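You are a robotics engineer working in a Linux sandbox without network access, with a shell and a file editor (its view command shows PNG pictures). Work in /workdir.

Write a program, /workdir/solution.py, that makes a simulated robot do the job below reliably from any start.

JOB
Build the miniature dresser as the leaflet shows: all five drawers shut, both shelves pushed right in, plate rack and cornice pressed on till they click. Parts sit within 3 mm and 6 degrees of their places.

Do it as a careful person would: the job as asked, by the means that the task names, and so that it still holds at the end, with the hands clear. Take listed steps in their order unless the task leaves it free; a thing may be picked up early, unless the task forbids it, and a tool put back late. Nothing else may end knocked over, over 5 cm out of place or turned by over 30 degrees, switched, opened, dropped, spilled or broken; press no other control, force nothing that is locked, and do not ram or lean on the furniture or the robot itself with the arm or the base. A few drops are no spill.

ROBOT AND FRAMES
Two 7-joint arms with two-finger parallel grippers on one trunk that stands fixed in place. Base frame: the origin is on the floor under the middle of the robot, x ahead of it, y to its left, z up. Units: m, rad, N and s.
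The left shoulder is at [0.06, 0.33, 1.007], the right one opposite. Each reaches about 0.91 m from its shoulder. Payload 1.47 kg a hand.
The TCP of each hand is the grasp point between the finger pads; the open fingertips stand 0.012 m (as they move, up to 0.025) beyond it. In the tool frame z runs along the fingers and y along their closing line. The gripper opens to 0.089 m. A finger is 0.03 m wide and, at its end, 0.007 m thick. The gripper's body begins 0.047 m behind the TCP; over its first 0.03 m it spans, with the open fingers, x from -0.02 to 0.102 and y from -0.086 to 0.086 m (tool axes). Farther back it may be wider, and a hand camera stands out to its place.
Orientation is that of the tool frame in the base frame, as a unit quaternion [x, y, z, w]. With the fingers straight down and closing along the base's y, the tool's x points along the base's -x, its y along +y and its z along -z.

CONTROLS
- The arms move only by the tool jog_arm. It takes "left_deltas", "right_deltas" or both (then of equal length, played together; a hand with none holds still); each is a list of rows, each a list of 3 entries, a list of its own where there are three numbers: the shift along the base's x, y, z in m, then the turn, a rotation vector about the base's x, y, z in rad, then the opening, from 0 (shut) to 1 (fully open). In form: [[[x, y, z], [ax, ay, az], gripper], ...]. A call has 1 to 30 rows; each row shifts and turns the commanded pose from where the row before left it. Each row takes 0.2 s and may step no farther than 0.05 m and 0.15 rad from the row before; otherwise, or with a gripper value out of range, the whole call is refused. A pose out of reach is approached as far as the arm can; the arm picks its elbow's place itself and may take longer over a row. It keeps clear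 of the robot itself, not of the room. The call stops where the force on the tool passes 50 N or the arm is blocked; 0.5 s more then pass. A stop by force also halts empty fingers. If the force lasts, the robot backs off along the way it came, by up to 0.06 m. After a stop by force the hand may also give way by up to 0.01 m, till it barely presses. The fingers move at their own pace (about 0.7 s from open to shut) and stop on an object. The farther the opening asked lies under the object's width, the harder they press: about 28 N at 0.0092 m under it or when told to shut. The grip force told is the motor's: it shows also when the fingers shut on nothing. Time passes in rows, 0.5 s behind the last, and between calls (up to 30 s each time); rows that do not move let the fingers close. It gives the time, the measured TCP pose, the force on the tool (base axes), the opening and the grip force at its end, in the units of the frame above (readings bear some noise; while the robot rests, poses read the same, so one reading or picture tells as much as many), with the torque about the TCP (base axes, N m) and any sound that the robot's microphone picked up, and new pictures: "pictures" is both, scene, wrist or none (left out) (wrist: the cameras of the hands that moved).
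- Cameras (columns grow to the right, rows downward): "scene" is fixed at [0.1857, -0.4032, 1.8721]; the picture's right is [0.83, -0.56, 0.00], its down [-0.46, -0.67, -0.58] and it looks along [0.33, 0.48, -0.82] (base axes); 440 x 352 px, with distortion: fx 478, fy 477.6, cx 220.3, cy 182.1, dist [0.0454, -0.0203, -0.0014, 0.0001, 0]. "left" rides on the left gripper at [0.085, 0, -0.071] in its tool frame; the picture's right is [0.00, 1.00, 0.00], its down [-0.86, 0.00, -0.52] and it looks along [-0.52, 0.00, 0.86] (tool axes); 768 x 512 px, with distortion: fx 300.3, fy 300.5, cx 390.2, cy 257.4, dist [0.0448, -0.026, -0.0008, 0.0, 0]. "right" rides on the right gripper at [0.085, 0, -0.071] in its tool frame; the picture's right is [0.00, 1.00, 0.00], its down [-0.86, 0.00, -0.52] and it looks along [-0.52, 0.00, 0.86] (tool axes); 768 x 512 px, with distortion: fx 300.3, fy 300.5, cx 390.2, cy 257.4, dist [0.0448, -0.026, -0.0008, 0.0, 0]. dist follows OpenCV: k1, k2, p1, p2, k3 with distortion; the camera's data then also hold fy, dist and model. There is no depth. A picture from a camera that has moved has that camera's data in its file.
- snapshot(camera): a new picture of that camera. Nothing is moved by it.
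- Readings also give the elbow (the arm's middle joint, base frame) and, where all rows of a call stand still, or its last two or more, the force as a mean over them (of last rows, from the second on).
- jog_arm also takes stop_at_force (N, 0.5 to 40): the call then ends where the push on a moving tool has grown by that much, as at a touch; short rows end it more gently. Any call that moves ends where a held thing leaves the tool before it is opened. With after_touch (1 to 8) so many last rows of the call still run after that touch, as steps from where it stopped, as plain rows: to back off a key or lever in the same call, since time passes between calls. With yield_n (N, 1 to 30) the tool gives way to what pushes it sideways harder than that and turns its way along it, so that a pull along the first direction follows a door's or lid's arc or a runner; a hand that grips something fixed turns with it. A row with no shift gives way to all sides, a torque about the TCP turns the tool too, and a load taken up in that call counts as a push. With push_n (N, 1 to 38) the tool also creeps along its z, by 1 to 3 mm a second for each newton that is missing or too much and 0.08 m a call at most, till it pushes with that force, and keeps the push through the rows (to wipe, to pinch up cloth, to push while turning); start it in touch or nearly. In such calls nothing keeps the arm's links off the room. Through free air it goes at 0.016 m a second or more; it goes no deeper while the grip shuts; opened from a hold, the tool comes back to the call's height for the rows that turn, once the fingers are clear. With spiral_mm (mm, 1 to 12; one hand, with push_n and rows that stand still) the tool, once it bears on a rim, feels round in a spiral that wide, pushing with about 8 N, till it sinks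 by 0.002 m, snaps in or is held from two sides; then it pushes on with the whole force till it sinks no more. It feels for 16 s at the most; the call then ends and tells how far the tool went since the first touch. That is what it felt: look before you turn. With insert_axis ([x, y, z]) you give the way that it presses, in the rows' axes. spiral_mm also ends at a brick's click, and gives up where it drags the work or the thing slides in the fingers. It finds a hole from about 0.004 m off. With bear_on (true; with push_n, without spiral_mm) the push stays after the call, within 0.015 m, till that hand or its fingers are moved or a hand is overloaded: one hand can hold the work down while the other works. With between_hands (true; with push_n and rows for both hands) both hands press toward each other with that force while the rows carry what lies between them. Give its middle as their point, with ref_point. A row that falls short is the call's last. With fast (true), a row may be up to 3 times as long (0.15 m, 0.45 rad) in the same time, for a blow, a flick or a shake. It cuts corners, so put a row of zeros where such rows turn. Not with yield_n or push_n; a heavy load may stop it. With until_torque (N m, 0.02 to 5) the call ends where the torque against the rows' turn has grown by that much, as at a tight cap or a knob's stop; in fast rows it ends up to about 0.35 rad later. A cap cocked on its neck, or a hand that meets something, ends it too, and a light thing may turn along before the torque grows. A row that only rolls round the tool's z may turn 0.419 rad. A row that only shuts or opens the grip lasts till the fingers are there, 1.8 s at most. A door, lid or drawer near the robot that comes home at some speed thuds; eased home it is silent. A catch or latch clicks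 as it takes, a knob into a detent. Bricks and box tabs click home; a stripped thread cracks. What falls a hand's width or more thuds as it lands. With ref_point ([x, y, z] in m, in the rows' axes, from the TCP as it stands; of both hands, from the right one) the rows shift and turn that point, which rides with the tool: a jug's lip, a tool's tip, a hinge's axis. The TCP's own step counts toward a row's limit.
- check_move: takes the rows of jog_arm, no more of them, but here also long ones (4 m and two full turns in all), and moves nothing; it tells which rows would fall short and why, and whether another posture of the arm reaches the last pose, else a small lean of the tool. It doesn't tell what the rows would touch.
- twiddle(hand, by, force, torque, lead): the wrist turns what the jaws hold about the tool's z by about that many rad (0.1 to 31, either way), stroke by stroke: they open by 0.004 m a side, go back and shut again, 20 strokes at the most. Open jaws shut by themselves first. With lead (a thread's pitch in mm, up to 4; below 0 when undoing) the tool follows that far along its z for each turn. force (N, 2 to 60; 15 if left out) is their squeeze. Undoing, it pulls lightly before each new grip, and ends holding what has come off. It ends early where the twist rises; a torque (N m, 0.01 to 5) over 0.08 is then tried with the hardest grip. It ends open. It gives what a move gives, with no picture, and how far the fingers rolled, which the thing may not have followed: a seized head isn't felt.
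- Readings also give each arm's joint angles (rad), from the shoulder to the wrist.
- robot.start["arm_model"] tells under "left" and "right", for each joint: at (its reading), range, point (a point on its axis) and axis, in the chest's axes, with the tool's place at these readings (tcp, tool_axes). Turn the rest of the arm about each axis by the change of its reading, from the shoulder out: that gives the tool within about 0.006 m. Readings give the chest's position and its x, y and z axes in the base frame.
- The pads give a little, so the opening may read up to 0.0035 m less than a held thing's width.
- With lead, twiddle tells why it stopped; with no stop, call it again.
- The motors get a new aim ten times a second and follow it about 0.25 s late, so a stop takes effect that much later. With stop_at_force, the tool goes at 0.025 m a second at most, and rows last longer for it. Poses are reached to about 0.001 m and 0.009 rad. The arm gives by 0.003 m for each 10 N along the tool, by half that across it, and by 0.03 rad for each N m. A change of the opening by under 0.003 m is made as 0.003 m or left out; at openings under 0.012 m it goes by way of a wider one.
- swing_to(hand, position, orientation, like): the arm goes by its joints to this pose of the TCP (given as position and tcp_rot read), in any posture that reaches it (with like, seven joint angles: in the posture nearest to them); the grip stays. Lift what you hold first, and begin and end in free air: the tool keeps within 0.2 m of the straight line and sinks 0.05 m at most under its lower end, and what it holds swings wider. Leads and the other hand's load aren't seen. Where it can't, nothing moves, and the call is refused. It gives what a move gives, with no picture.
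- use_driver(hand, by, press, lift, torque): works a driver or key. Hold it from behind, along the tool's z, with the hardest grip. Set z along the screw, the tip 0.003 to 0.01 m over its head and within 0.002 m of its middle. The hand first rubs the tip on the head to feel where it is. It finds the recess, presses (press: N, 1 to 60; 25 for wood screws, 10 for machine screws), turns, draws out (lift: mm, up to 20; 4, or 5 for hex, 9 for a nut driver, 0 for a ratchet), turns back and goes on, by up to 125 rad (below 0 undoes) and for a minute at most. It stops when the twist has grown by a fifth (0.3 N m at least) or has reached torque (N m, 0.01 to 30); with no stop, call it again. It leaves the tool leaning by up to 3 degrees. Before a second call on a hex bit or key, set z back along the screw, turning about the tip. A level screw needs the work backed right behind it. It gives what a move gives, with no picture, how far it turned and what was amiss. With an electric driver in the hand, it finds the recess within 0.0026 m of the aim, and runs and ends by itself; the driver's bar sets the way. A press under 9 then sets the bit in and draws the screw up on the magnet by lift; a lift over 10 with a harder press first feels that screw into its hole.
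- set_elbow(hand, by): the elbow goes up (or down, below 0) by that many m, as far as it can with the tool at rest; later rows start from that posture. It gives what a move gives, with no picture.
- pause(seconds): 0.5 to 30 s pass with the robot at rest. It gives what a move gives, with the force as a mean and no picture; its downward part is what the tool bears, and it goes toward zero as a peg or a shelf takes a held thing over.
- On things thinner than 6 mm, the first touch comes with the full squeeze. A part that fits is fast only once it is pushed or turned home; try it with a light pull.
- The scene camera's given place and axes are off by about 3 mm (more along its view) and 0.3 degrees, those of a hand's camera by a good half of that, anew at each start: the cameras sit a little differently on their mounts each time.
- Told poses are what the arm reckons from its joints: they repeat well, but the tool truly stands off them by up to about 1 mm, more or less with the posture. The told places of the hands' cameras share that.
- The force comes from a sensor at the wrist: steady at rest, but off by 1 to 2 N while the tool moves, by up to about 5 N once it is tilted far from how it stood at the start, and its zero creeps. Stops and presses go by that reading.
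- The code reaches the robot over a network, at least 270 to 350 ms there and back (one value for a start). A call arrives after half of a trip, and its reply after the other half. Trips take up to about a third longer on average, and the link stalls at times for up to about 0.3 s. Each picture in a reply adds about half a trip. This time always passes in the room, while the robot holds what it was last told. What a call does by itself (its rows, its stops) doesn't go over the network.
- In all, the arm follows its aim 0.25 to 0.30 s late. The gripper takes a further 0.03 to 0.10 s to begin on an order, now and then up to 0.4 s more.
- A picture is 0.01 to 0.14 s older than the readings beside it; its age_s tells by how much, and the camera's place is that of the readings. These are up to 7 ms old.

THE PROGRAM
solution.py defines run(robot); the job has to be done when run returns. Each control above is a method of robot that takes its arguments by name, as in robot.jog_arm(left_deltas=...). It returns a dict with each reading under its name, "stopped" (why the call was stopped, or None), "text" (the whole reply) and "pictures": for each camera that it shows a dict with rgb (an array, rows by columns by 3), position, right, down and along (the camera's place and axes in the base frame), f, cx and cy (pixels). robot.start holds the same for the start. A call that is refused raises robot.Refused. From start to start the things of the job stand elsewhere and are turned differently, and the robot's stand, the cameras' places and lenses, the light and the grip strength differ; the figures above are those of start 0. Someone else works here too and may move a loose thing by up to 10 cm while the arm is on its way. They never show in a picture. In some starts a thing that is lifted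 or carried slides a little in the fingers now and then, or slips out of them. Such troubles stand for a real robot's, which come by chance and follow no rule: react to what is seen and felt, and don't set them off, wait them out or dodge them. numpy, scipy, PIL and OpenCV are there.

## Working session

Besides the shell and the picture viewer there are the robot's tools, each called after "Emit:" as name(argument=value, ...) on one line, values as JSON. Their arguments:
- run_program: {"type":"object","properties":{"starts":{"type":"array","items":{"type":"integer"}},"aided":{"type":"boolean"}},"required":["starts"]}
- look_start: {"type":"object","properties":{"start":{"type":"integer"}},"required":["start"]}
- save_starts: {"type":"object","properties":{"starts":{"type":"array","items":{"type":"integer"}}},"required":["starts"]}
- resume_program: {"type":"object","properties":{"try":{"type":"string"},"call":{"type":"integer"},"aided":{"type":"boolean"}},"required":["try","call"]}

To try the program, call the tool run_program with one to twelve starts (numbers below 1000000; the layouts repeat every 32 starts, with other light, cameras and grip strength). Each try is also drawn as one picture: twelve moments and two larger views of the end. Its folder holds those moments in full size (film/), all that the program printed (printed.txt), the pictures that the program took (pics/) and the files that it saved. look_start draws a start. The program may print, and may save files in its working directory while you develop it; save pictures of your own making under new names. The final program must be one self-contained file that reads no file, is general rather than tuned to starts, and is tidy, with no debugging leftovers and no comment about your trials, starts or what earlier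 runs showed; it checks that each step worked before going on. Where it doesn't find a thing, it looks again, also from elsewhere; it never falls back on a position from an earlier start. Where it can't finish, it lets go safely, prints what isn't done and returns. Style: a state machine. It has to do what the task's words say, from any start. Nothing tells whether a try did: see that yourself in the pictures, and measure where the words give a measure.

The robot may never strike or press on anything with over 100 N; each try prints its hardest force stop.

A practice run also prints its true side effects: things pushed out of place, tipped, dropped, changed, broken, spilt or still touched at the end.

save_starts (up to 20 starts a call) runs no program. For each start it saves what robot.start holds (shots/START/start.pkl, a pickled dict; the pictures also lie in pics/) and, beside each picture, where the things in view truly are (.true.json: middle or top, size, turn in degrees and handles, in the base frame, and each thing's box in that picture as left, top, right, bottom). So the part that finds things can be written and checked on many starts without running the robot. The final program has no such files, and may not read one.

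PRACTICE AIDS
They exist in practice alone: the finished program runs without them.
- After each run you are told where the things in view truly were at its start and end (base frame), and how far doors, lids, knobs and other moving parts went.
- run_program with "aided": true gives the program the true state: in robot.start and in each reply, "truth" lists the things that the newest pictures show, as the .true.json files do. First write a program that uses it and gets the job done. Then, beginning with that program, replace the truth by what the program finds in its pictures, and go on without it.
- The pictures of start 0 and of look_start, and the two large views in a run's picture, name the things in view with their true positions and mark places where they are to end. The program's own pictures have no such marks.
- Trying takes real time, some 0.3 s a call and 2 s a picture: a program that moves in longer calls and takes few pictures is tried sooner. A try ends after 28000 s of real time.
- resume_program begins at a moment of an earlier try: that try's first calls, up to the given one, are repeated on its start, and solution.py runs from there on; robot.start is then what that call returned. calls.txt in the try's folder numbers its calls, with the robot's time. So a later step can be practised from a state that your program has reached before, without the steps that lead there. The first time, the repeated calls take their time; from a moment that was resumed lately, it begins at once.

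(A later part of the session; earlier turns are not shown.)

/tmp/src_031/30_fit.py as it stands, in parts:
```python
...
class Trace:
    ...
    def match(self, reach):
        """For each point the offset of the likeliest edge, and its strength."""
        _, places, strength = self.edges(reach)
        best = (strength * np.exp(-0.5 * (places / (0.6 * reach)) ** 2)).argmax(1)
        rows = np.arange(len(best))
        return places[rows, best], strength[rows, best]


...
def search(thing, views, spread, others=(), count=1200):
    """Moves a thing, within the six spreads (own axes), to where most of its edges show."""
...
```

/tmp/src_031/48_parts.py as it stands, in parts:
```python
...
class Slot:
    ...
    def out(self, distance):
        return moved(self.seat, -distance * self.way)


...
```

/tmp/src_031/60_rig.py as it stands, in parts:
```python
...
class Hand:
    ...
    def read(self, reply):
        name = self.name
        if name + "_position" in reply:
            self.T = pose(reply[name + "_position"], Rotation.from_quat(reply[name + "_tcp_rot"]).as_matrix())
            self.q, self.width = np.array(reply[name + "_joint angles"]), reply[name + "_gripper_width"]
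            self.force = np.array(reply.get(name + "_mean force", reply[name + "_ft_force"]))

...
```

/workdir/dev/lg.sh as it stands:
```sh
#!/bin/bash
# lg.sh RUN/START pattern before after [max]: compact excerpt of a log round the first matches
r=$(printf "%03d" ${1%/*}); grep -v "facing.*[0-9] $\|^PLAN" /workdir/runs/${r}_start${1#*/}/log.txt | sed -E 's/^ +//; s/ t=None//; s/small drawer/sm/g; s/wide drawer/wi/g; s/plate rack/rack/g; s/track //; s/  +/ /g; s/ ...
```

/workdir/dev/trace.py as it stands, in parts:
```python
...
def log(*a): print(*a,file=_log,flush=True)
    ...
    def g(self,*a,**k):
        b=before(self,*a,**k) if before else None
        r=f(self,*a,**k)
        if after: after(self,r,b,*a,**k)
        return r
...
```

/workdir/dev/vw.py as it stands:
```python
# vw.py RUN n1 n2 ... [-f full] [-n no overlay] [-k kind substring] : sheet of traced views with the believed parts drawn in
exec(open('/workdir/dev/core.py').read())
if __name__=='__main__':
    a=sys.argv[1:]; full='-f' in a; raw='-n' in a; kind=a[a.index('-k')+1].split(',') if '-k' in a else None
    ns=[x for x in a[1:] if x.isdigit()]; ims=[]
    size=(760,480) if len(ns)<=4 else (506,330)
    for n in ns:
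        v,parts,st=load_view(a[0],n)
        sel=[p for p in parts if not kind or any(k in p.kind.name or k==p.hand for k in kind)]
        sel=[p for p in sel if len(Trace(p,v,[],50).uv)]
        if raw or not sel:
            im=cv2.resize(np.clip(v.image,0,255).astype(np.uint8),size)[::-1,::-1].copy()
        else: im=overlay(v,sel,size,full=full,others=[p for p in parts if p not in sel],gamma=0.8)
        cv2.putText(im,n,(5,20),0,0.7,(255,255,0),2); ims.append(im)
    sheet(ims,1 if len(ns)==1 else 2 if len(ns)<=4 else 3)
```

Emit:
run_program(starts=[49,46,47,105,56,85,55,77], aided=true)

```text
start 49: the program ran to its end; ended at 1714 s after 500 calls; force stops 0; side effects: none; picture: runs/031_start49/film.png
truly, at the start (base frame, m): dresser base middle [0.696, 0.14, 0.765], turned 12.0 degrees; small dresser drawer middle [0.852, 0.442, 0.738], turned 48.0 degrees; small dresser drawer middle [0.746, 0.365, 0.738], turned -114.0 degrees; small dresser drawer middle [0.712, 0.241, 0.738], turned -130.0 degrees; wide dresser drawer middle [0.635, 0.404, 0.743], turned 98.0 degrees; wide dresser drawer middle [0.597, 0.27, 0.743], turned 103.0 degrees; dresser shelf middle [0.651, -0.065, 0.748], turned -90.0 degrees; dresser shelf middle [0.697, -0.066, 0.748], turned -91.0 degrees; plate rack middle [0.826, -0.119, 0.747], turned 29.0 degrees; dresser cornice middle [0.594, -0.098, 0.739], turned -82.0 degrees; eared end slat middle [0.676, -0.219, 0.744], turned -90.0 degrees; eared end slat middle [0.676, -0.255, 0.744], turned -90.0 degrees; eared end slat middle [0.676, -0.291, 0.744], turned -90.0 degrees
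truly, at the end (base frame, m): dresser base middle [0.674, 0.096, 0.765], turned -127.0 degrees; small dresser drawer middle [0.911, 0.437, 0.738], turned 52.0 degrees; wide dresser drawer middle [0.653, 0.074, 0.757], turned -127.0 degrees; wide dresser drawer middle [0.689, 0.123, 0.757], turned -126.0 degrees; dresser shelf middle [0.651, -0.065, 0.748], turned -90.0 degrees; dresser shelf middle [0.697, -0.066, 0.748], turned -91.0 degrees; plate rack middle [0.826, -0.119, 0.747], turned 29.0 degrees; dresser cornice middle [0.594, -0.098, 0.739], turned -82.0 degrees
truly, parts that move: door lever turns from 0 (shut) to 40 (open) degrees: -0 at the start, -0 to -0 on the way, -0 at the end
DELIVER: the base has slipped out of the left hand
DELIVER: the wide drawer has slipped out of the left hand
SURVEY: the right arm was stopped (stopped (left hand): the held thing left the tool; the commanded pose is now the measured one)
FETCH: the wide drawer has slipped out of the left hand
DELIVER: the small drawer has slipped out of the left hand
DELIVER: the small drawer has slipped out of the left hand
FETCH: the left hand didn't get hold of the small drawer
FETCH: the small drawer isn't where it was
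Not done: right small drawer, plate rack, lower shelf, upper shelf, cornice
done 4 cpu 816 calls 500 views 124 []

start 46: the program ran to its end; ended at 2807 s after 970 calls; force stops 0; side effects: none; picture: runs/031_start46/film.png
truly, at the start (base frame, m): dresser base middle [0.7, 0.115, 0.765], turned -172.0 degrees; small dresser drawer middle [0.685, 0.449, 0.738], turned -95.0 degrees; small dresser drawer middle [0.699, 0.362, 0.738], turned -84.0 degrees; small dresser drawer middle [0.756, 0.268, 0.738], turned -133.0 degrees; wide dresser drawer middle [0.595, 0.411, 0.743], turned -55.0 degrees; wide dresser drawer middle [0.665, 0.251, 0.743], turned 33.0 degrees; dresser shelf middle [0.643, -0.065, 0.748], turned -87.0 degrees; dresser shelf middle [0.709, -0.065, 0.748], turned -90.0 degrees; plate rack middle [0.79, -0.065, 0.787], turned -90.0 degrees; dresser cornice middle [0.566, 0.031, 0.739], turned -91.0 degrees; door lever middle [0.389, 0.622, 1.021], turned to -0.0 degrees (shut 0.0, open 40.0)
truly, at the end (base frame, m): dresser base middle [0.62, 0.081, 0.765], turned -125.0 degrees; small dresser drawer middle [0.593, 0.049, 0.782], turned -125.0 degrees; small dresser drawer middle [0.617, 0.083, 0.782], turned -125.0 degrees; small dresser drawer middle [0.64, 0.116, 0.782], turned -125.0 degrees; wide dresser drawer middle [0.599, 0.058, 0.757], turned -125.0 degrees; wide dresser drawer middle [0.634, 0.108, 0.757], turned -125.0 degrees; dresser shelf middle [0.627, 0.076, 0.836], turned -125.0 degrees; dresser shelf middle [0.753, 0.021, 0.732], turned 90.0 degrees; plate rack middle [0.628, 0.075, 0.845], turned -125.0 degrees; dresser cornice middle [0.781, 0.429, 0.739], turned -90.0 degrees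; door lever middle [0.389, 0.622, 1.021], turned to -0.0 degrees (shut 0.0, open 40.0)
truly, parts that move: door lever turns from 0 (shut) to 40 (open) degrees: -0 at the start, -0 to -0 on the way, -0 at the end
DELIVER: the cornice has slipped out of the left hand
DELIVER: the cornice has slipped out of the right hand
FETCH: the wide drawer has slipped out of the left hand
DELIVER: the small drawer has slipped out of the left hand
DELIVER: the small drawer has slipped out of the left hand
DELIVER: the plate rack has slipped out of the right hand
FETCH: the shelf has slipped out of the right hand
FETCH: the right hand didn't get hold of the shelf
FETCH: the right hand didn't get hold of the shelf
FETCH: the right hand didn't get hold of the shelf
FETCH: the shelf isn't where it was
DELIVER: the shelf has slipped out of the right hand
DELIVER: the shelf has slipped out of the left hand
FETCH: the shelf isn't where it was
FETCH: the right hand didn't get hold of the shelf
FETCH: the left arm was stopped (stopped in row 13 (left hand): the force on the tool changed by as much as was asked; the commanded )
FETCH: the shelf isn't where it was
FETCH: the left arm was stopped (stopped in row 12 (left hand): the force on the tool changed by as much as was asked; the commanded )
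Not done: upper shelf, cornice
done 7 cpu 1543 calls 968 views 197 []

start 47: the program ran to its end; ended at 2479 s after 1040 calls; force stops 0; side effects: none; picture: runs/031_start47/film.png
truly, at the start (base frame, m): dresser base middle [0.679, 0.037, 0.765], turned -119.0 degrees; small dresser drawer middle [0.623, 0.267, 0.738], turned 55.0 degrees; small dresser drawer middle [0.736, 0.293, 0.738], turned -167.0 degrees; small dresser drawer middle [0.561, 0.075, 0.738], turned -79.0 degrees; wide dresser drawer middle [0.564, 0.412, 0.743], turned 95.0 degrees; wide dresser drawer middle [0.539, 0.182, 0.743], turned 87.0 degrees; dresser shelf middle [0.601, -0.115, 0.748], turned -90.0 degrees; dresser shelf middle [0.659, -0.115, 0.748], turned -90.0 degrees; plate rack middle [0.731, -0.132, 0.75], turned 96.0 degrees; dresser cornice middle [0.524, -0.095, 0.739], turned 86.0 degrees; door lever middle [0.339, 0.572, 1.021], turned to -0.0 degrees (shut 0.0, open 40.0); eared end slat middle [0.626, -0.269, 0.744], turned -90.0 degrees
truly, at the end (base frame, m): dresser base middle [0.649, 0.047, 0.765], turned -135.0 degrees; small dresser drawer middle [0.675, 0.079, 0.782], turned -136.0 degrees; small dresser drawer middle [0.646, 0.05, 0.782], turned -135.0 degrees; small dresser drawer middle [0.617, 0.021, 0.782], turned -135.0 degrees; wide dresser drawer middle [0.625, 0.029, 0.757], turned -135.0 degrees; wide dresser drawer middle [0.668, 0.072, 0.757], turned -135.0 degrees; dresser shelf middle [0.655, 0.042, 0.836], turned -135.0 degrees; dresser shelf middle [0.655, 0.041, 0.864], turned -135.0 degrees; plate rack middle [0.656, 0.041, 0.845], turned -135.0 degrees; dresser cornice middle [0.654, 0.043, 0.9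], turned -135.0 degrees; dresser leaflet middle [0.88, 0.127, 0.863], turned -89.0 degrees; eared end slat middle [0.626, -0.269, 0.744], turned -90.0 degrees; eared end slat middle [0.74, -0.269, 0.744], turned -90.0 degrees; eared end slat middle [0.626, -0.305, 0.744], turned -90.0 degrees; eared end slat middle [0.74, -0.305, 0.744], turned -90.0 degrees; eared end slat middle [0.626, -0.341, 0.744], turned -90.0 degrees
truly, parts that move: door lever turns from 0 (shut) to 40 (open) degrees: -0 at the start, -0 to -0 on the way, -0 at the end
DELIVER: the small drawer has slipped out of the left hand
DELIVER: the base has slipped out of the right hand
DELIVER: the wide drawer has slipped out of the left hand
DELIVER: the small drawer has slipped out of the left hand
DELIVER: the small drawer has slipped out of the left hand
DELIVER: the small drawer has slipped out of the left hand
CHECK: the right small drawer isn't in its place
DELIVER: the plate rack has slipped out of the right hand
FETCH: the shelf has slipped out of the right hand
FETCH: the shelf has slipped out of the right hand
DELIVER: the lower shelf can't be lined up
DELIVER: the lower shelf can't be lined up
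DELIVER: the lower shelf can't be lined up
FETCH: the left hand didn't get hold of the shelf
FETCH: the left hand didn't get hold of the shelf
FETCH: the left hand didn't get hold of the shelf
FETCH: the left hand didn't get hold of the shelf
FETCH: the left hand didn't get hold of the shelf
FETCH: the left hand didn't get hold of the shelf
FETCH: the left hand didn't get hold of the shelf
FETCH: the shelf has slipped out of the left hand
FETCH: the left hand didn't get hold of the shelf
DELIVER: the shelf has slipped out of the left hand
FETCH: the shelf has slipped out of the left hand
FETCH: the cornice has slipped out of the left hand
DELIVER: the cornice has slipped out of the right hand
done 9 cpu 660 calls 1040 views 221 []

start 105: the program ran to its end; ended at 2103 s after 860 calls; force stops 0; side effects: none; picture: runs/031_start105/film.png
truly, at the start (base frame, m): dresser base middle [0.662, 0.032, 0.765], turned 22.0 degrees; small dresser drawer middle [0.64, 0.271, 0.738], turned -149.0 degrees; small dresser drawer middle [0.749, 0.199, 0.738], turned 110.0 degrees; small dresser drawer middle [0.763, 0.125, 0.738], turned -111.0 degrees; wide dresser drawer middle [0.636, 0.377, 0.743], turned -109.0 degrees; wide dresser drawer middle [0.637, 0.152, 0.743], turned 129.0 degrees; dresser shelf middle [0.651, -0.165, 0.748], turned -90.0 degrees; dresser shelf middle [0.709, -0.165, 0.748], turned -90.0 degrees; plate rack middle [0.79, -0.165, 0.787], turned -90.0 degrees; dresser cornice middle [0.578, -0.132, 0.739], turned -115.0 degrees
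truly, at the end (base frame, m): dresser base middle [0.68, 0.032, 0.765], turned -123.0 degrees; small dresser drawer middle [0.676, 0.034, 0.782], turned -123.0 degrees; small dresser drawer middle [0.654, 0.0, 0.782], turned -123.0 degrees; small dresser drawer middle [0.698, 0.069, 0.782], turned -122.0 degrees; wide dresser drawer middle [0.659, 0.009, 0.757], turned -123.0 degrees; wide dresser drawer middle [0.693, 0.06, 0.757], turned -123.0 degrees; dresser shelf middle [0.687, 0.028, 0.864], turned -123.0 degrees; dresser shelf middle [0.687, 0.028, 0.836], turned -123.0 degrees; plate rack middle [0.688, 0.027, 0.845], turned -123.0 degrees; dresser cornice middle [0.685, 0.029, 0.9], turned -123.0 degrees; dresser leaflet middle [0.93, 0.108, 0.863], turned -90.0 degrees
truly, parts that move: door turns from 0 (shut) to 100 (open) degrees: 0 at the start, 0 to 0 on the way, 0 at the end; door lever turns from 0 (shut) to 40 (open) degrees: -0 at the start, -0 to -0 on the way, -0 at the end; second window handle turns from 0 (shut) to 90 (open) degrees: 0 at the start, 0 to 0 on the way, 0 at the end
DELIVER: the wide drawer has slipped out of the left hand
DELIVER: the small drawer has slipped out of the left hand
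DELIVER: the small drawer has slipped out of the left hand
DELIVER: the plate rack has slipped out of the right hand
DELIVER: the plate rack has slipped out of the left hand
DELIVER: the plate rack can't be lined up
FETCH: the shelf doesn't show in the right hand
DELIVER: the shelf doesn't show in the right hand
DELIVER: the shelf doesn't show in the right hand
DELIVER: the shelf has slipped out of the right hand
DELIVER: the shelf has slipped out of the right hand
FETCH: the shelf isn't where it was
DELIVER: the shelf has slipped out of the right hand
FETCH: the shelf has slipped out of the right hand
DELIVER: the cornice has slipped out of the right hand
DELIVER: the cornice has slipped out of the right hand
done 9 cpu 670 calls 858 views 189 []

start 56: the program ran to its end; ended at 2573 s after 1041 calls; force stops 0; side effects: none; picture: runs/031_start56/film.png
truly, at the start (base frame, m): dresser base middle [0.629, 0.048, 0.765], turned 90.0 degrees; small dresser drawer middle [0.695, 0.41, 0.738], turned 134.0 degrees; small dresser drawer middle [0.694, 0.283, 0.738], turned -176.0 degrees; small dresser drawer middle [0.699, 0.166, 0.738], turned -73.0 degrees; wide dresser drawer middle [0.584, 0.32, 0.743], turned -89.0 degrees; wide dresser drawer middle [0.595, 0.222, 0.743], turned 20.0 degrees; dresser shelf middle [0.601, -0.115, 0.748], turned -90.0 degrees; dresser shelf middle [0.659, -0.115, 0.748], turned -90.0 degrees; plate rack middle [0.75, -0.154, 0.748], turned 156.0 degrees; dresser cornice middle [0.54, -0.018, 0.739], turned -101.0 degrees; door lever middle [0.339, 0.572, 1.021], turned to -0.0 degrees (shut 0.0, open 40.0); eared end slat middle [0.626, -0.269, 0.744], turned -90.0 degrees; eared end slat middle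 [0.626, -0.305, 0.744], turned -90.0 degrees; eared end slat middle [0.626, -0.341, 0.744], turned -90.0 degrees; eared end slat middle [0.74, -0.269, 0.744], turned -90.0 degrees; eared end slat middle [0.74, -0.305, 0.744], turned -90.0 degrees
truly, at the end (base frame, m): dresser base middle [0.594, 0.17, 0.765], turned -135.0 degrees; dresser shelf middle [0.595, 0.169, 0.836], turned -136.0 degrees; dresser shelf middle [0.683, 0.122, 0.732], turned -148.0 degrees; plate rack middle [0.601, 0.164, 0.845], turned -135.0 degrees; dresser cornice middle [0.629, 0.415, 0.739], turned -180.0 degrees; door lever middle [0.339, 0.572, 1.021], turned to -0.0 degrees (shut 0.0, open 40.0)
truly, parts that move: door lever turns from 0 (shut) to 40 (open) degrees: -0 at the start, -0 to -0 on the way, -0 at the end; door turns from 0 (shut) to 100 (open) degrees: 0 at the start, 0 to 0 on the way, 0 at the end
DELIVER: the cornice has slipped out of the left hand
DELIVER: the wide drawer has slipped out of the left hand
FETCH: the left hand didn't get hold of the small drawer
FETCH: the base has slipped out of the left hand
DELIVER: the small drawer has slipped out of the left hand
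DELIVER: the plate rack has slipped out of the left hand
DELIVER: the plate rack has slipped out of the left hand
DELIVER: the shelf has slipped out of the left hand
FETCH: the left hand didn't get hold of the shelf
FETCH: the left hand didn't get hold of the shelf
DELIVER: the shelf has slipped out of the right hand
FETCH: the left hand didn't get hold of the shelf
FETCH: the left hand didn't get hold of the shelf
FETCH: the left hand didn't get hold of the shelf
FETCH: the left hand didn't get hold of the shelf
FETCH: the left hand didn't get hold of the shelf
FETCH: the left hand didn't get hold of the shelf
FETCH: the left hand didn't get hold of the shelf
FETCH: the left hand didn't get hold of the shelf
FETCH: the left hand didn't get hold of the shelf
DELIVER: the shelf has slipped out of the left hand
DELIVER: the shelf has slipped out of the left hand
FETCH: the left hand didn't get hold of the shelf
FETCH: the left hand didn't get hold of the shelf
Not done: upper shelf, cornice
done 7 cpu 874 calls 1039 views 215 []

start 85: the program ran to its end; ended at 1681 s after 673 calls; force stops 1, the hardest at 51 N; side effects: dresser base on the floor; dresser small on the floor; dresser small on the floor; dresser small on the floor; dresser wide on the floor; dresser wide on the floor; picture: runs/031_start85/film.png
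truly, at the start (base frame, m): dresser base middle [0.601, 0.229, 0.765], turned -9.0 degrees; small dresser drawer middle [0.738, 0.518, 0.738], turned 22.0 degrees; small dresser drawer middle [0.772, 0.414, 0.738], turned -105.0 degrees; small dresser drawer middle [0.743, 0.185, 0.738], turned 79.0 degrees; wide dresser drawer middle [0.624, 0.466, 0.743], turned 54.0 degrees; wide dresser drawer middle [0.607, 0.326, 0.743], turned -114.0 degrees; dresser shelf middle [0.651, -0.015, 0.748], turned -90.0 degrees; dresser shelf middle [0.697, -0.014, 0.748], turned -88.0 degrees; plate rack middle [0.798, -0.079, 0.748], turned 162.0 degrees; dresser cornice middle [0.586, 0.062, 0.739], turned 105.0 degrees; door lever middle [0.389, 0.672, 1.021], turned to -0.0 degrees (shut 0.0, open 40.0); eared end slat middle [0.676, -0.169, 0.744], turned -90.0 degrees
truly, at the end (base frame, m): dresser shelf middle [0.591, -0.038, 0.739], turned -144.0 degrees; dresser shelf middle [0.703, -0.012, 0.748], turned -101.0 degrees; dresser cornice middle [0.673, 0.127, 0.739], turned 107.0 degrees; door lever middle [0.389, 0.672, 1.021], turned to -0.0 degrees (shut 0.0, open 40.0)
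truly, parts that move: door lever turns from 0 (shut) to 40 (open) degrees: -0 at the start, -0 to -0 on the way, -0 at the end
DELIVER: the cornice has slipped out of the left hand
FETCH: the cornice has slipped out of the left hand
FETCH: the cornice has slipped out of the right hand
DELIVER: the cornice has slipped out of the right hand
FETCH: the wide drawer has slipped out of the left hand
DELIVER: the small drawer has slipped out of the left hand
DELIVER: the small drawer has slipped out of the left hand
DELIVER: the base has slipped out of the left hand
DELIVER: the plate rack has slipped out of the left hand
FETCH: the base has slipped out of the left hand
SURVEY: the left arm was stopped (stopped (left hand): the force on the tool passed its limit at 51 N (the readings are from after the)
Not done: left wide drawer, right wide drawer, left small drawer, middle small drawer, right small drawer, plate rack, lower shelf, upper shelf, cornice
done 0 cpu 2028 calls 672 views 146 [' at 51 N']

start 55: the program ran to its end; ended at 3348 s after 1282 calls; force stops 0; side effects: none; picture: runs/031_start55/film.png
truly, at the start (base frame, m): dresser base middle [0.7, -0.012, 0.765], turned -93.0 degrees; small dresser drawer middle [0.58, 0.277, 0.738], turned 31.0 degrees; small dresser drawer middle [0.69, 0.24, 0.738], turned -97.0 degrees; small dresser drawer middle [0.629, 0.07, 0.738], turned -92.0 degrees; wide dresser drawer middle [0.545, 0.197, 0.743], turned 104.0 degrees; wide dresser drawer middle [0.549, 0.092, 0.743], turned -166.0 degrees; dresser shelf middle [0.596, -0.165, 0.748], turned -97.0 degrees; dresser shelf middle [0.659, -0.165, 0.748], turned -90.0 degrees; plate rack middle [0.712, -0.248, 0.749], turned -147.0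 degrees; dresser cornice middle [0.552, 0.004, 0.739], turned 174.0 degrees; door lever middle [0.339, 0.522, 1.021], turned to -0.0 degrees (shut 0.0, open 40.0); eared end slat middle [0.626, -0.319, 0.744], turned -90.0 degrees; eared end slat middle [0.626, -0.355, 0.744], turned -90.0 degrees; eared end slat middle [0.626, -0.391, 0.744], turned -90.0 degrees; eared end slat middle [0.74, -0.319, 0.744], turned -90.0 degrees
truly, at the end (base frame, m): dresser base middle [0.628, 0.025, 0.778], turned 74.0 degrees; small dresser drawer middle [0.528, 0.061, 0.738], turned -115.0 degrees; small dresser drawer middle [0.549, 0.094, 0.738], turned -121.0 degrees; small dresser drawer middle [0.568, 0.135, 0.738], turned -132.0 degrees; wide dresser drawer middle [0.601, 0.1, 0.743], turned -120.0 degrees; wide dresser drawer middle [0.571, 0.039, 0.743], turned 47.0 degrees; dresser shelf middle [0.498, 0.133, 0.742], turned -126.0 degrees; dresser shelf middle [0.616, 0.006, 0.874], turned 74.0 degrees; plate rack middle [0.614, 0.012, 0.856], turned 74.0 degrees; dresser cornice middle [0.52, 0.209, 0.739], turned -125.0 degrees; door lever middle [0.339, 0.522, 1.021], turned to -0.0 degrees (shut 0.0, open 40.0); door middle [0.05, 0.522, 0.999], turned to 0.0 degrees (shut 0.0, open 100.0)
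truly, parts that move: door lever turns from 0 (shut) to 40 (open) degrees: -0 at the start, -0 to -0 on the way, -0 at the end; door turns from 0 (shut) to 100 (open) degrees: 0 at the start, 0 to 0 on the way, 0 at the end; second window handle turns from 0 (shut) to 90 (open) degrees: 0 at the start, 0 to 0 on the way, 0 at the end
DELIVER: the wide drawer has slipped out of the left hand
DELIVER: the small drawer has slipped out of the left hand
DELIVER: the plate rack has slipped out of the right hand
FETCH: the plate rack has slipped out of the right hand
DELIVER: the shelf has slipped out of the right hand
FETCH: the shelf has slipped out of the right hand
DELIVER: the right arm has taken another posture
DELIVER: the robot refused a move (it found no way there; nothing moved)
DELIVER: the robot refused a move (it found no way there; nothing moved)
DELIVER: the shelf has slipped out of the left hand
DELIVER: the upper shelf can't be lined up
DELIVER: the cornice has slipped out of the left hand
DELIVER: the base has slipped out of the right hand
DELIVER: the right arm was stopped (stopped in row 4 (right hand): the force on the tool changed by as much as was asked; the commanded )
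DELIVER: the base isn't where it was
DELIVER: the base isn't where it was
DELIVER: the base isn't where it was
DELIVER: the base isn't where it was
DELIVER: the base isn't where it was
DELIVER: the base isn't where it was
DELIVER: the base has slipped out of the left hand
Not done: left wide drawer, right wide drawer, left small drawer, middle small drawer, right small drawer, plate rack, lower shelf, upper shelf, cornice
done 0 cpu 5938 calls 1272 views 284 []

start 77: the program ran to its end; ended at 3129 s after 1040 calls; force stops 0; side effects: none; picture: runs/031_start77/film.png
truly, at the start (base frame, m): dresser base middle [0.664, -0.011, 0.765], turned -72.0 degrees; small dresser drawer middle [0.77, 0.392, 0.738], turned -86.0 degrees; small dresser drawer middle [0.749, 0.223, 0.738], turned 179.0 degrees; small dresser drawer middle [0.684, 0.166, 0.738], turned 11.0 degrees; wide dresser drawer middle [0.616, 0.263, 0.743], turned 157.0 degrees; wide dresser drawer middle [0.618, 0.125, 0.743], turned -93.0 degrees; dresser shelf middle [0.659, -0.167, 0.748], turned -92.0 degrees; dresser shelf middle [0.709, -0.165, 0.748], turned -90.0 degrees; plate rack middle [0.78, 0.039, 0.744], turned -91.0 degrees; dresser cornice middle [0.573, -0.031, 0.739], turned 85.0 degrees; door lever middle [0.389, 0.522, 1.021], turned to -0.0 degrees (shut 0.0, open 40.0); eared end slat middle [0.676, -0.319, 0.744], turned -90.0 degrees; eared end slat middle [0.676, -0.355, 0.744], turned -90.0 degrees
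truly, at the end (base frame, m): dresser base middle [0.633, 0.031, 0.765], turned -124.0 degrees; small dresser drawer middle [0.63, 0.033, 0.782], turned -124.0 degrees; small dresser drawer middle [0.653, 0.067, 0.782], turned -124.0 degrees; wide dresser drawer middle [0.647, 0.059, 0.757], turned -124.0 degrees; wide dresser drawer middle [0.613, 0.008, 0.757], turned -125.0 degrees; dresser shelf middle [0.64, 0.026, 0.836], turned -124.0 degrees; dresser shelf middle [0.787, 0.059, 0.732], turned -80.0 degrees; plate rack middle [0.641, 0.026, 0.845], turned -124.0 degrees; dresser cornice middle [0.876, 0.35, 0.739], turned -136.0 degrees; door middle [0.1, 0.522, 0.999], turned to 0.0 degrees (shut 0.0, open 100.0)
truly, parts that move: door lever turns from 0 (shut) to 40 (open) degrees: -0 at the start, -0 to -0 on the way, -0 at the end; door turns from 0 (shut) to 100 (open) degrees: 0 at the start, 0 to 0 on the way, 0 at the end
FETCH: the cornice has slipped out of the left hand
DELIVER: the wide drawer has slipped out of the left hand
FETCH: the wide drawer isn't where it was
FETCH: the small drawer has slipped out of the left hand
DELIVER: the plate rack has slipped out of the right hand
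DELIVER: the shelf has slipped out of the left hand
DELIVER: the left arm has taken another posture
DELIVER: the shelf has slipped out of the left hand
DELIVER: the shelf has slipped out of the left hand
DELIVER: the shelf has slipped out of the left hand
FETCH: the left hand didn't get hold of the shelf
FETCH: the left hand didn't get hold of the shelf
FETCH: the left hand didn't get hold of the shelf
FETCH: the left hand didn't get hold of the shelf
FETCH: the left arm was stopped (stopped in row 13 (left hand): the force on the tool changed by as much as was asked; the commanded )
Not done: upper shelf, cornice
done 7 cpu 1675 calls 1038 views 213 []
```

```bash
cd /workdir; W=150 dev/lg.sh 31/56 "didn't get hold of the shelf" 7 1 8 | grep -v "^RECOVER\|^FETCH"; echo ======; W=150 dev/lg.sh 31/47 "didn't get hold of the shelf" 6 0 4 | grep -v "^RECOVER\|^FETCH"
```

```text
TROUBLE the shelf has slipped out of the left hand call 625 v 133
SURVEY lower shelf call 625 t=1455.7 cpu 456
found [('shelf', '(0.662 0.237 0.737 y-169 t0)', 360)]
move shelf l c6.1 pick 1,3,4.71,0 g[-10. 2. 29.] o9 -> r 2,11,2.09,3.14 g[ 38. -19. 6.] at [0.57 0.27 0.88] slot left 6 o27
v136 shelf [-0.4 -0.8 -1.8|0 0 0] r1.25
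TROUBLE the left hand didn't get hold of the shelf call 640 v 136
relax left 1 [-1.2 -0.4 2.8]
move shelf l c6.2 pick 1,3,4.71,3.14 g[-10. 2. 29.] o9 -> r 2,11,2.09,3.14 g[ 38. -19. 6.] at [0.57 0.27 0.88] slot left 6 o27
v137 shelf [-0.2 2.6 -0.9|0 0 -0.2] r1.26
TROUBLE the left hand didn't get hold of the shelf call 649 v 137
--
gauge v168 lower shelf 0.3
move shelf l c3.7 pick 1,28,0,1 g[-13. -1. -23.] o44 -> r 2,11,2.09,3.14 g[ 36. -16. 6.] at [0.63 0.18 0.86] slot left 6 o21
v169 shelf [-13.0 2.0 0|0.6 0.5 0.1] r1.14 TRUTH off 12mm yaw -180 tilt 156
move shelf l c3.6 pick 1,28,0,1 g[-13. -1. -24.] o44 -> r 2,11,2.09,3.14 g[ 36. -16. 6.] at [0.63 0.18 0.86] slot left 6 o21
v170 shelf [0.6 -0.2 -0.5|0.5 0.1 -0.1] r1.15 TRUTH off 11mm yaw -180 tilt 155
TROUBLE the left hand didn't get hold of the shelf call 794 v 170
relax left 1 [-0.8 0.3 1.5]
move shelf l c3.9 pick 1,28,0,-1 g[-12. -1. -23.] o44 -> r 2,11,2.09,3.14 g[ 36. -16. 6.] at [0.63 0.18 0.86] slot left 6 o21
v171 shelf [4.7 14.9 -3.3|1.3 1.1 0.1] r1.11 TRUTH off 15mm yaw 180 tilt 154
move shelf l c3.9 pick 1,27,0,1 g[-12. -3. -26.] o43 -> r 2,11,2.09,3.14 g[ 36. -16. 6.] at [0.62 0.18 0.86] slot left 6 o21
v172 shelf [-3.8 -3.3 -2.4|-0.8 -0.4 0.3] r1.14 TRUTH off 11mm yaw 180 tilt 155
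TROUBLE the left hand didn't get hold of the shelf call 805 v 172
--
v173 shelf [3.2 13.1 0.4|-6.7 -0.2 0.1] r1.15 TRUTH off 16mm yaw 180 tilt 161
move shelf l c3.5 pick 1,27,0,-1 g[-12. 1. -29.] o43 -> r 2,11,2.09,3.14 g[ 36. -16. 6.] at [0.62 0.18 0.86] slot left 6 o21
v174 shelf [-0.6 -2.1 -6.7|9.2 -0.3 0] r1.14 TRUTH off 10mm yaw 180 tilt 152
move shelf l c3.8 pick 1,28,0,-1 g[-12. -2. -22.] o44 -> r 2,11,2.09,3.14 g[ 36. -16. 6.] at [0.64 0.08 0.93] slot left 6 o21
v175 shelf [0.2 0 0.4|-0.6 0.4 -0.1] r1.14 TRUTH off 11mm yaw 180 tilt 153
TROUBLE the left hand didn't get hold of the shelf call 818 v 175
relax left 1 [ 0.6 -0.3 3.2]
move shelf l c3.8 pick 1,27,0,-1 g[-12. -2. -22.] o43 -> r 2,11,2.09,3.14 g[ 36. -16. 6.] at [0.63 0.18 0.86] slot left 6 o21
v176 shelf [-2.7 4.6 0.1|-1.8 1.0 -0.1] r1.10 TRUTH off 13mm yaw -180 tilt 155
TROUBLE the left hand didn't get hold of the shelf call 826 v 176
--
v177 shelf [3.2 9.6 0.9|-7.2 0 0.5] r1.16 TRUTH off 16mm yaw 180 tilt 162
move shelf l c4.9 pick 1,27,0,1 g[-12. 1. -29.] o43 -> r 2,11,2.09,3.14 g[ 36. -16. 6.] at [0.62 0.18 0.86] slot left 6 o21
v178 shelf [0.4 -2.7 -5.7|3.9 -0.8 0.3] r1.13 TRUTH off 11mm yaw 180 tilt 158
move shelf l c5.1 pick 1,27,0,1 g[-12. 0. -23.] o43 -> r 2,11,2.09,3.14 g[ 36. -16. 6.] at [0.63 0.18 0.86] slot left 6 o21
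v179 shelf [0 0.2 0.5|0 0.2 -0.1] r1.13 TRUTH off 11mm yaw 180 tilt 158
TROUBLE the left hand didn't get hold of the shelf call 841 v 179
relax left 2 [-0.3 0. 2.1]
move shelf l c5.3 pick 1,27,0,-1 g[-12. 0. -24.] o43 -> r 2,11,2.09,3.14 g[ 36. -16. 6.] at [0.63 0.18 0.86] slot left 6 o21
v180 shelf [3.9 6.8 -1.0|0 0.3 0.6] r1.15 TRUTH off 13mm yaw -180 tilt 158
move shelf l c5.1 pick 1,27,0,-1 g[-12. -0. -25.] o43 -> r 2,11,2.09,3.14 g[ 36. -16. 6.] at [0.63 0.18 0.86] slot left 6 o21
v181 shelf [0 -0.8 -2.9|4.3 0.3 -0.2] r1.15 TRUTH off 10mm yaw -180 tilt 153
TROUBLE the left hand didn't get hold of the shelf call 853 v 181
======
CHECK lower shelf call 701 t=1687.0 cpu 490
v163 base [0.4 0.1 -0.4|0.2 0.2 -0.1] r1.06
gauge v163 lower shelf 0.0
move shelf l c3.8 pick 1,27,0,1 g[-12. 4. -15.] o43 -> r 2,11,2.09,0 g[ 36. -16. 6.] at [0.58 0.07 0.87] slot left 6 o21
v164 shelf [-0.3 -0.1 1.2|0 -0.4 0.1] r1.19
TROUBLE the left hand didn't get hold of the shelf call 711 v 164
call 712 jog_arm STOP stopped in row 4 (left hand): the held thing left the tool; the commanded pose is now the measured one [] {} [([-1.9, -2.6, 1.0]
relax left 2 [-2.1 -2.5 0. ]
move shelf l c3.8 pick 1,27,0,-1 g[-12. 4. -15.] o43 -> r 2,11,2.09,0 g[ 36. -16. 6.] at [0.58 0.07 0.87] slot left 6 o21
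v165 shelf [0.6 3.4 1.0|0 0.5 -0.5] r1.18
TROUBLE the left hand didn't get hold of the shelf call 720 v 165
relax left 1 [-2.1 -2.7 0.9]
move shelf l c5.3 pick 1,27,0,1 g[-12. 4. -15.] o43 -> r 2,11,2.09,0 g[ 36. -16. 6.] at [0.58 0.07 0.87] slot left 6 o21
v166 shelf [-0.3 5.1 0.1|0 -1.2 0.7] r1.18
TROUBLE the left hand didn't get hold of the shelf call 728 v 166
relax left 1 [-2.4 -2.4 2.4]
move shelf l c5.7 pick 1,27,0,-1 g[-12. 4. -15.] o43 -> r 2,11,2.09,0 g[ 36. -16. 6.] at [0.58 0.07 0.87] slot left 6 o21
v167 shelf [1.1 3.3 1.0|-0.1 0.6 -0.7] r1.16
TROUBLE the left hand didn't get hold of the shelf call 745 v 167
```

```bash
cd /workdir; for s in 46 77; do echo == $s; grep -E "move shelf|closed|TROUBLE|found|FUZZ|touch 7|move base|move corn" runs/031_start$s/log.txt | sed -E 's/^ +//; s/  +/ /g' | cut -c1-130 | tail -42; done
```

```text
== 46
found [('shelf', '(0.751 -0.022 0.742 y86 t161)', 26)]
move shelf NONE
found [('shelf', '(0.761 -0.020 0.728 y85 t20)', 244)]
move shelf NONE
TROUBLE the shelf isn't where it was call 790 v 160
found [('shelf', '(0.759 -0.014 0.732 y88 t158)', 36)]
move shelf NONE
found [('shelf', '(0.755 -0.016 0.736 y85 t166)', 107)]
move shelf NONE
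touch 7 False moved 32.1 short 0.5 [0.1 0.2 1. ]
found [('shelf', '(0.756 0.011 0.734 y84 t162)', 140)]
move shelf NONE
touch 7 False moved 32.1 short 1.0 [-0.4 0.4 -0.9]
found [('shelf', '(0.752 -0.015 0.742 y-96 t162)', 68)]
move shelf r c9.5 pick 1,24,2.62,3.14 g[ 64. 12. -18.] o30 -> l 2,11,1.31,3.14 g[ 5. -18. 6.] at [ 0.6 -0.2 0.89] slot left 6 o21
move shelf NONE
found [('shelf', '(0.760 -0.014 0.732 y84 t20)', 310)]
move shelf r c6.3 pick 1,3,4.71,0 g[-42. 2. 29.] o9 -> l 2,11,1.31,3.14 g[ 5. -18. 6.] at [ 0.62 -0.15 0.91] slot left 6 o21
TROUBLE the right hand didn't get hold of the shelf call 869 v 176
move shelf r c5.7 pick 1,3,4.71,3.14 g[-42. 2. 29.] o9 -> l 2,11,1.31,3.14 g[ 5. -18. 6.] at [ 0.68 -0.15 0.97] slot left 6 o21
move shelf NONE
touch 7 False moved 31.6 short 0.8 [0.4 0.4 0.6]
found [('shelf', '(0.750 0.015 0.732 y88 t160)', 206)]
move shelf NONE
TROUBLE the left arm was stopped (stopped in row 13 (left hand): the force on the tool changed by as much as was asked; the comman
move shelf NONE
touch 7 False moved 32.0 short 1.3 [0.2 0.5 1.1]
found [('shelf', '(0.751 0.044 0.732 y88 t160)', 304)]
move shelf NONE
touch 7 False moved 32.5 short 1.1 [-0.4 0.1 -0.9]
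found [('shelf', '(0.753 0.020 0.746 y86 t112)', 360)]
move shelf NONE
TROUBLE the shelf isn't where it was call 925 v 188
found [('shelf', '(0.750 0.020 0.732 y88 t160)', 216)]
move shelf NONE
touch 7 False moved 33.3 short 0.4 [0.1 0.4 1.1]
found [('shelf', '(0.752 0.045 0.732 y88 t160)', 312)]
move shelf NONE
TROUBLE the left arm was stopped (stopped in row 12 (left hand): the force on the tool changed by as much as was asked; the comman
move shelf NONE
touch 7 False moved 33.6 short 0.5 [-0.2 0. -1.1]
found [('shelf', '(0.753 0.021 0.732 y90 t160)', 165)]
== 77
touch 7 False moved 33.5 short 1.7 [-2. 0.4 0.7]
found [('shelf', '(0.774 0.088 0.732 y-87 t160)', 121)]
move shelf NONE
found [('shelf', '(0.775 0.088 0.732 y-88 t160)', 86)]
move shelf NONE
touch 7 False moved 32.5 short 0.7 [-2.1 0.1 -0.9]
found [('shelf', '(0.771 0.086 0.732 y-85 t160)', 99)]
move shelf NONE
touch 7 False moved 32.8 short 2.1 [-3.5 -0.2 2.4]
found [('shelf', '(0.781 0.086 0.732 y-85 t160)', 98)]
move shelf NONE
touch 7 False moved 33.4 short 1.1 [-2. 0.1 -1.2]
found [('shelf', '(0.783 0.060 0.732 y-85 t160)', 90)]
move shelf NONE
touch 7 False moved 32.6 short 0.9 [-2.3 0. -1. ]
found [('shelf', '(0.780 0.059 0.732 y-82 t160)', 88)]
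move shelf NONE
touch 7 False moved 33.7 short 1.0 [-2. 0.1 -1.5]
found [('shelf', '(0.777 0.058 0.732 y-80 t160)', 129)]
move shelf NONE
touch 7 False moved 32.9 short 2.4 [-3.7 -1. 1.8]
found [('shelf', '(0.786 0.059 0.732 y-80 t160)', 98)]
move shelf NONE
TROUBLE the left arm was stopped (stopped in row 13 (left hand): the force on the tool changed by as much as was asked; the comman
move shelf NONE
found []
found []
found [('shelf', '(0.789 0.058 0.732 y-80 t160)', 241)]
move shelf NONE
found [('shelf', '(0.786 0.058 0.732 y-80 t160)', 95)]
move shelf NONE
found [('shelf', '(0.786 0.059 0.732 y-80 t160)', 131)]
move shelf NONE
found [('shelf', '(0.787 0.059 0.732 y-80 t160)', 128)]
move shelf NONE
found [('shelf', '(0.786 0.058 0.732 y-80 t160)', 127)]
move shelf NONE
found [('shelf', '(0.786 0.059 0.732 y-81 t160)', 128)]
move shelf NONE
found [('shelf', '(0.786 0.059 0.732 y-80 t160)', 130)]
move shelf NONE
found [('shelf', '(0.786 0.059 0.732 y-80 t160)', 93)]
```

```bash
cd /workdir; python3 - <<'E'
import glob,re
for f in sorted(glob.glob('runs/0[23]*/log.txt')):
    L=open(f).read().split('\n'); last=None; out=[]
    for i,l in enumerate(L):
        m=re.search(r'move shelf (\w) c\S+ pick (\S+) g(\[.*?\])',l)
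        if m: last=(m.group(1),m.group(2),re.sub(' +',' ',m.group(3))) if re.match(r'1,2\d,0,-?1$',m.group(2)) else None
        if last and 'closed' in l: out.append('OK%s %s %s'%(last[0],last[2],l.split('closed')[1].split('(')[0]+l.split(')')[1])); last=None
        if last and "didn't get hold" in l: out.append('x%s c%s'%(last[0],l.split('call')[1].split()[0])); last=None
    if out: print(f[5:-8],' | '.join(out))
E
sed -n 788,796p runs/031_start56/calls.txt | cut -c1-400; python3 dev/vw.py 31/56 169 170 171 172 -k shelf
```

```text
020_start8 xl c478 | xl c488 | xl c495 | OKl [-12. 3. -17.]  26.1  [-2.1   0.37  9.05]
027_start24 xr c509 | xr c518 | OKr [ 24. 4. -15.]  26.0  [-2.01 -0.81  7.28]
031_start47 xl c711 | xl c720 | xl c728 | xl c745 | xl c758 | xl c770 | xl c782 | OKl [-12. 4. -15.]  25.2  [-4.5  -2.47  6.89] | xl c814 | OKl [-12. 4. -15.]  25.2  [-4.69 -2.42  7.18]
031_start56 xl c794 | xl c805 | xl c818 | xl c826 | xl c841 | xl c853 | xl c866 | xl c877 | xl c892 | OKl [ 36. -2. -23.]  24.5  [-0.32 -0.8   3.81] | xl c1018 | xl c1030
031_start77 xl c580 | xl c589 | xl c599 | xl c616 | OKl [-24. 4. -15.]  26.0  [-1.83 -0.81  4.47]
788 1853.7 s jog_arm
789 1854.0 s snapshot
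790 1861.4 s jog_arm
791 1861.7 s snapshot
792 1864.3 s jog_arm
793 1866.7 s jog_arm
794 1868.4 s jog_arm
795 1869.6 s jog_arm
796 1871.3 s jog_arm
```

View /workdir/dev/v/a.png

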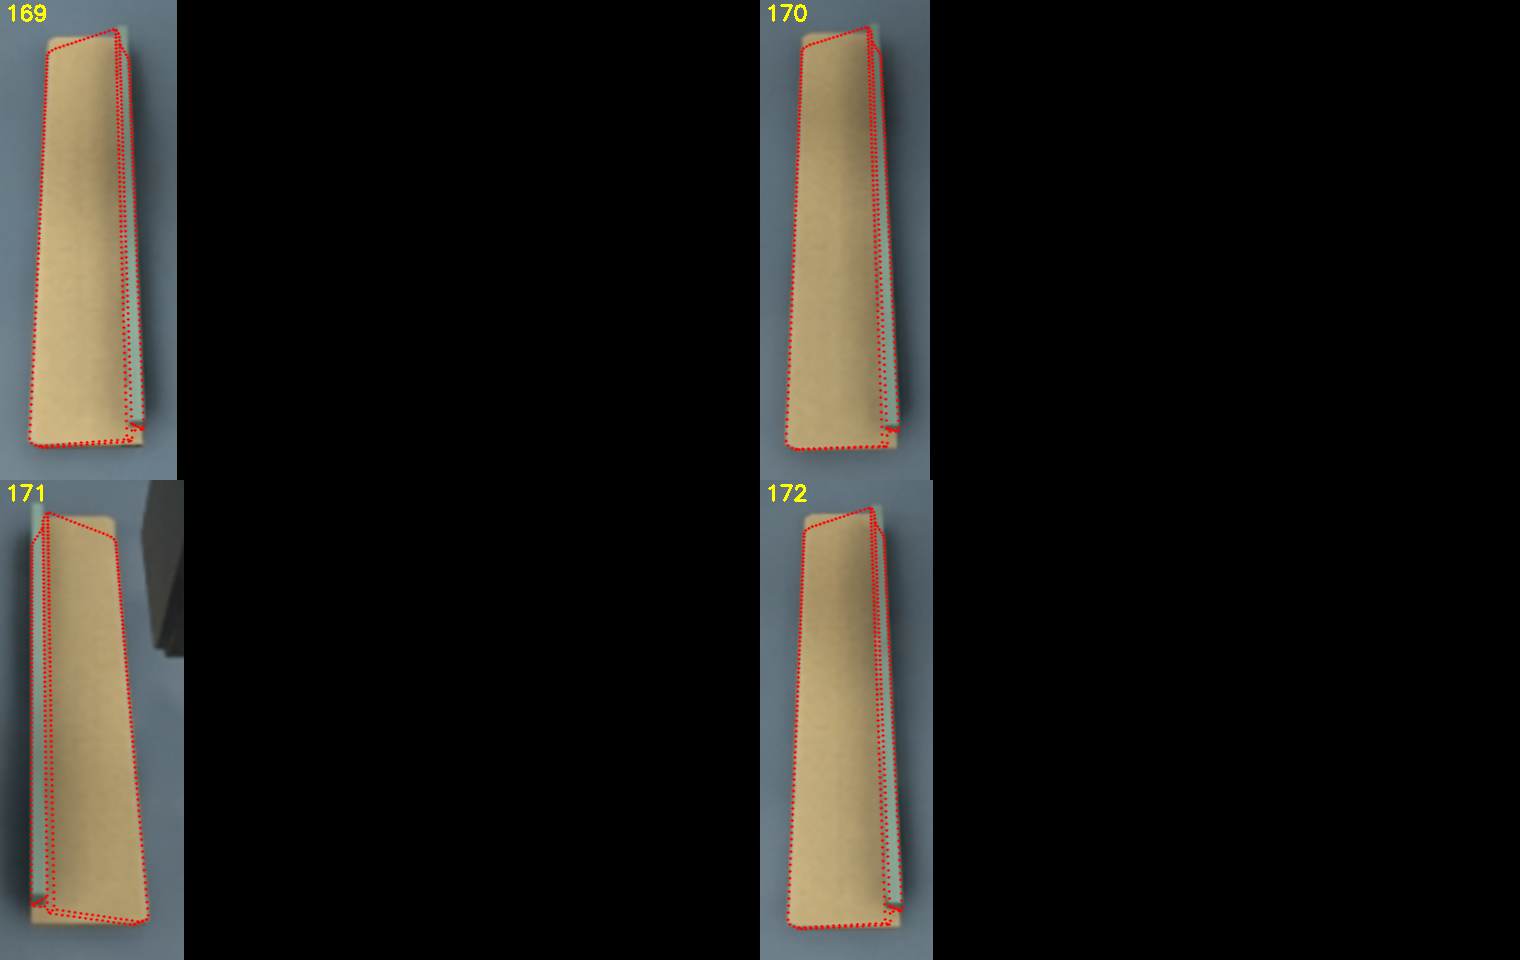

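```bash
cd /workdir; grep -h -A2 "didn't get hold of the shelf" runs/031_start47/log.txt runs/031_start77/log.txt runs/027_start24/log.txt runs/020_start8/log.txt | grep "call.*STOP" | sed -E 's/; the commanded.*\{\}//' | cut -c1-200; ls runs/031_start47 | head -20; sed -n 706,714p runs/031_start47/calls.txt; sed -n 716,722p runs/031_start47/calls.txt; grep -E "FUZZ|found|TROUBLE" runs/031_start56/log.txt | sed -n 22,36p | cut -c1-140; grep -n "found" runs/031_start56/log.txt | tail -5
```

```text
    call 712 jog_arm STOP stopped in row 4 (left hand): the held thing left the tool [([-1.9, -2.6, 1.0], 0.0), ([-0.8, -0.2, -0.5], 44.0)]
    call 746 jog_arm STOP stopped in row 4 (left hand): the held thing left the tool [([-1.9, -2.5, 1.0], 0.0), ([-0.1, -0.3, -0.2], 44.0)]
    call 783 jog_arm STOP stopped in row 3 (left hand): the held thing left the tool [([-2.0, -2.8, 0.9], 0.0), ([-0.3, -0.2, -0.3], 44.0)]
    call 815 jog_arm STOP stopped in row 4 (left hand): the held thing left the tool [([-2.2, -2.4, 1.4], 0.0), ([-0.5, -0.2, -0.5], 44.0)]
    call 590 jog_arm STOP stopped in row 2 (left hand): the held thing left the tool [([-1.6, -0.7, 1.9], 0.0), ([-0.1, -0.6, 0.3], 34.4)]
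    call 600 jog_arm STOP stopped in row 3 (left hand): the held thing left the tool [([-1.1, -0.3, 0.7], 0.0), ([-0.2, -0.7, 0.3], 34.4)]
    call 617 jog_arm STOP stopped in row 1 (left hand): the held thing left the tool [([-2.1, -0.6, 3.0], 0.0), ([-0.4, -1.0, 0.2], 34.4)]
    call 519 jog_arm STOP stopped in row 4 (right hand): the held thing left the tool [([0.6, -0.5, -0.4], 43.9), ([0.1, -0.3, 2.7], 0.0)]
    call 480 jog_arm STOP stopped in row 2 (left hand): the held thing left the tool [([0.6, -0.2, 0.1], 0.0), ([-0.5, 0.4, 0.2], 34.3)]
calls.txt
film
film.png
log.txt
pics
printed.txt
s0022.pkl
s0032.pkl
s0035.pkl
s0041.pkl
s0051.pkl
s0054.pkl
s0064.pkl
s0074.pkl
s0087.pkl
s0097.pkl
s0109.pkl
s0131.pkl
s0139.pkl
s0144.pkl
706 1702.9 s jog_arm
707 1707.2 s swing_to
708 1707.6 s snapshot
709 1709.8 s jog_arm
710 1712.3 s jog_arm
711 1714.0 s jog_arm
712 1715.8 s jog_arm
713 1717.1 s jog_arm
714 1718.8 s jog_arm
716 1728.5 s swing_to
717 1728.8 s snapshot
718 1731.3 s jog_arm
719 1733.7 s jog_arm
720 1735.4 s jog_arm
721 1737.1 s jog_arm
722 1738.7 s jog_arm
  TROUBLE the plate rack has slipped out of the left hand call 497 v 100
    found []
    found [('plate rack', '(0.713 -0.052 0.753 y111 t87)', 360)]
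  FUZZ drop shelf (0.688 0.266 0.840 y-121 t25) call 623
  TROUBLE the shelf has slipped out of the left hand call 625 v 133
    found [('shelf', '(0.662 0.237 0.737 y-169 t0)', 360)]
  TROUBLE the left hand didn't get hold of the shelf call 640 v 136
  TROUBLE the left hand didn't get hold of the shelf call 649 v 137
  FUZZ drop shelf (0.663 0.215 0.834 y-132 t4) call 676
  TROUBLE the shelf has slipped out of the right hand call 678 v 142
    found [('shelf', '(0.622 0.178 0.723 y38 t157)', 156)]
  TROUBLE the left hand didn't get hold of the shelf call 794 v 170
  TROUBLE the left hand didn't get hold of the shelf call 805 v 172
  TROUBLE the left hand didn't get hold of the shelf call 818 v 175
  TROUBLE the left hand didn't get hold of the shelf call 826 v 176
484:    found [('shelf', '(0.662 0.237 0.737 y-169 t0)', 360)]
521:    found [('shelf', '(0.622 0.178 0.723 y38 t157)', 156)]
741:    found [('shelf', '(0.681 0.121 0.737 y-149 t0)', 360)]
757:    found [('shelf', '(0.713 0.002 0.750 y-136 t86)', 0)]
778:    found [('shelf', '(0.688 0.111 0.733 y-149 t160)', 343)]
```

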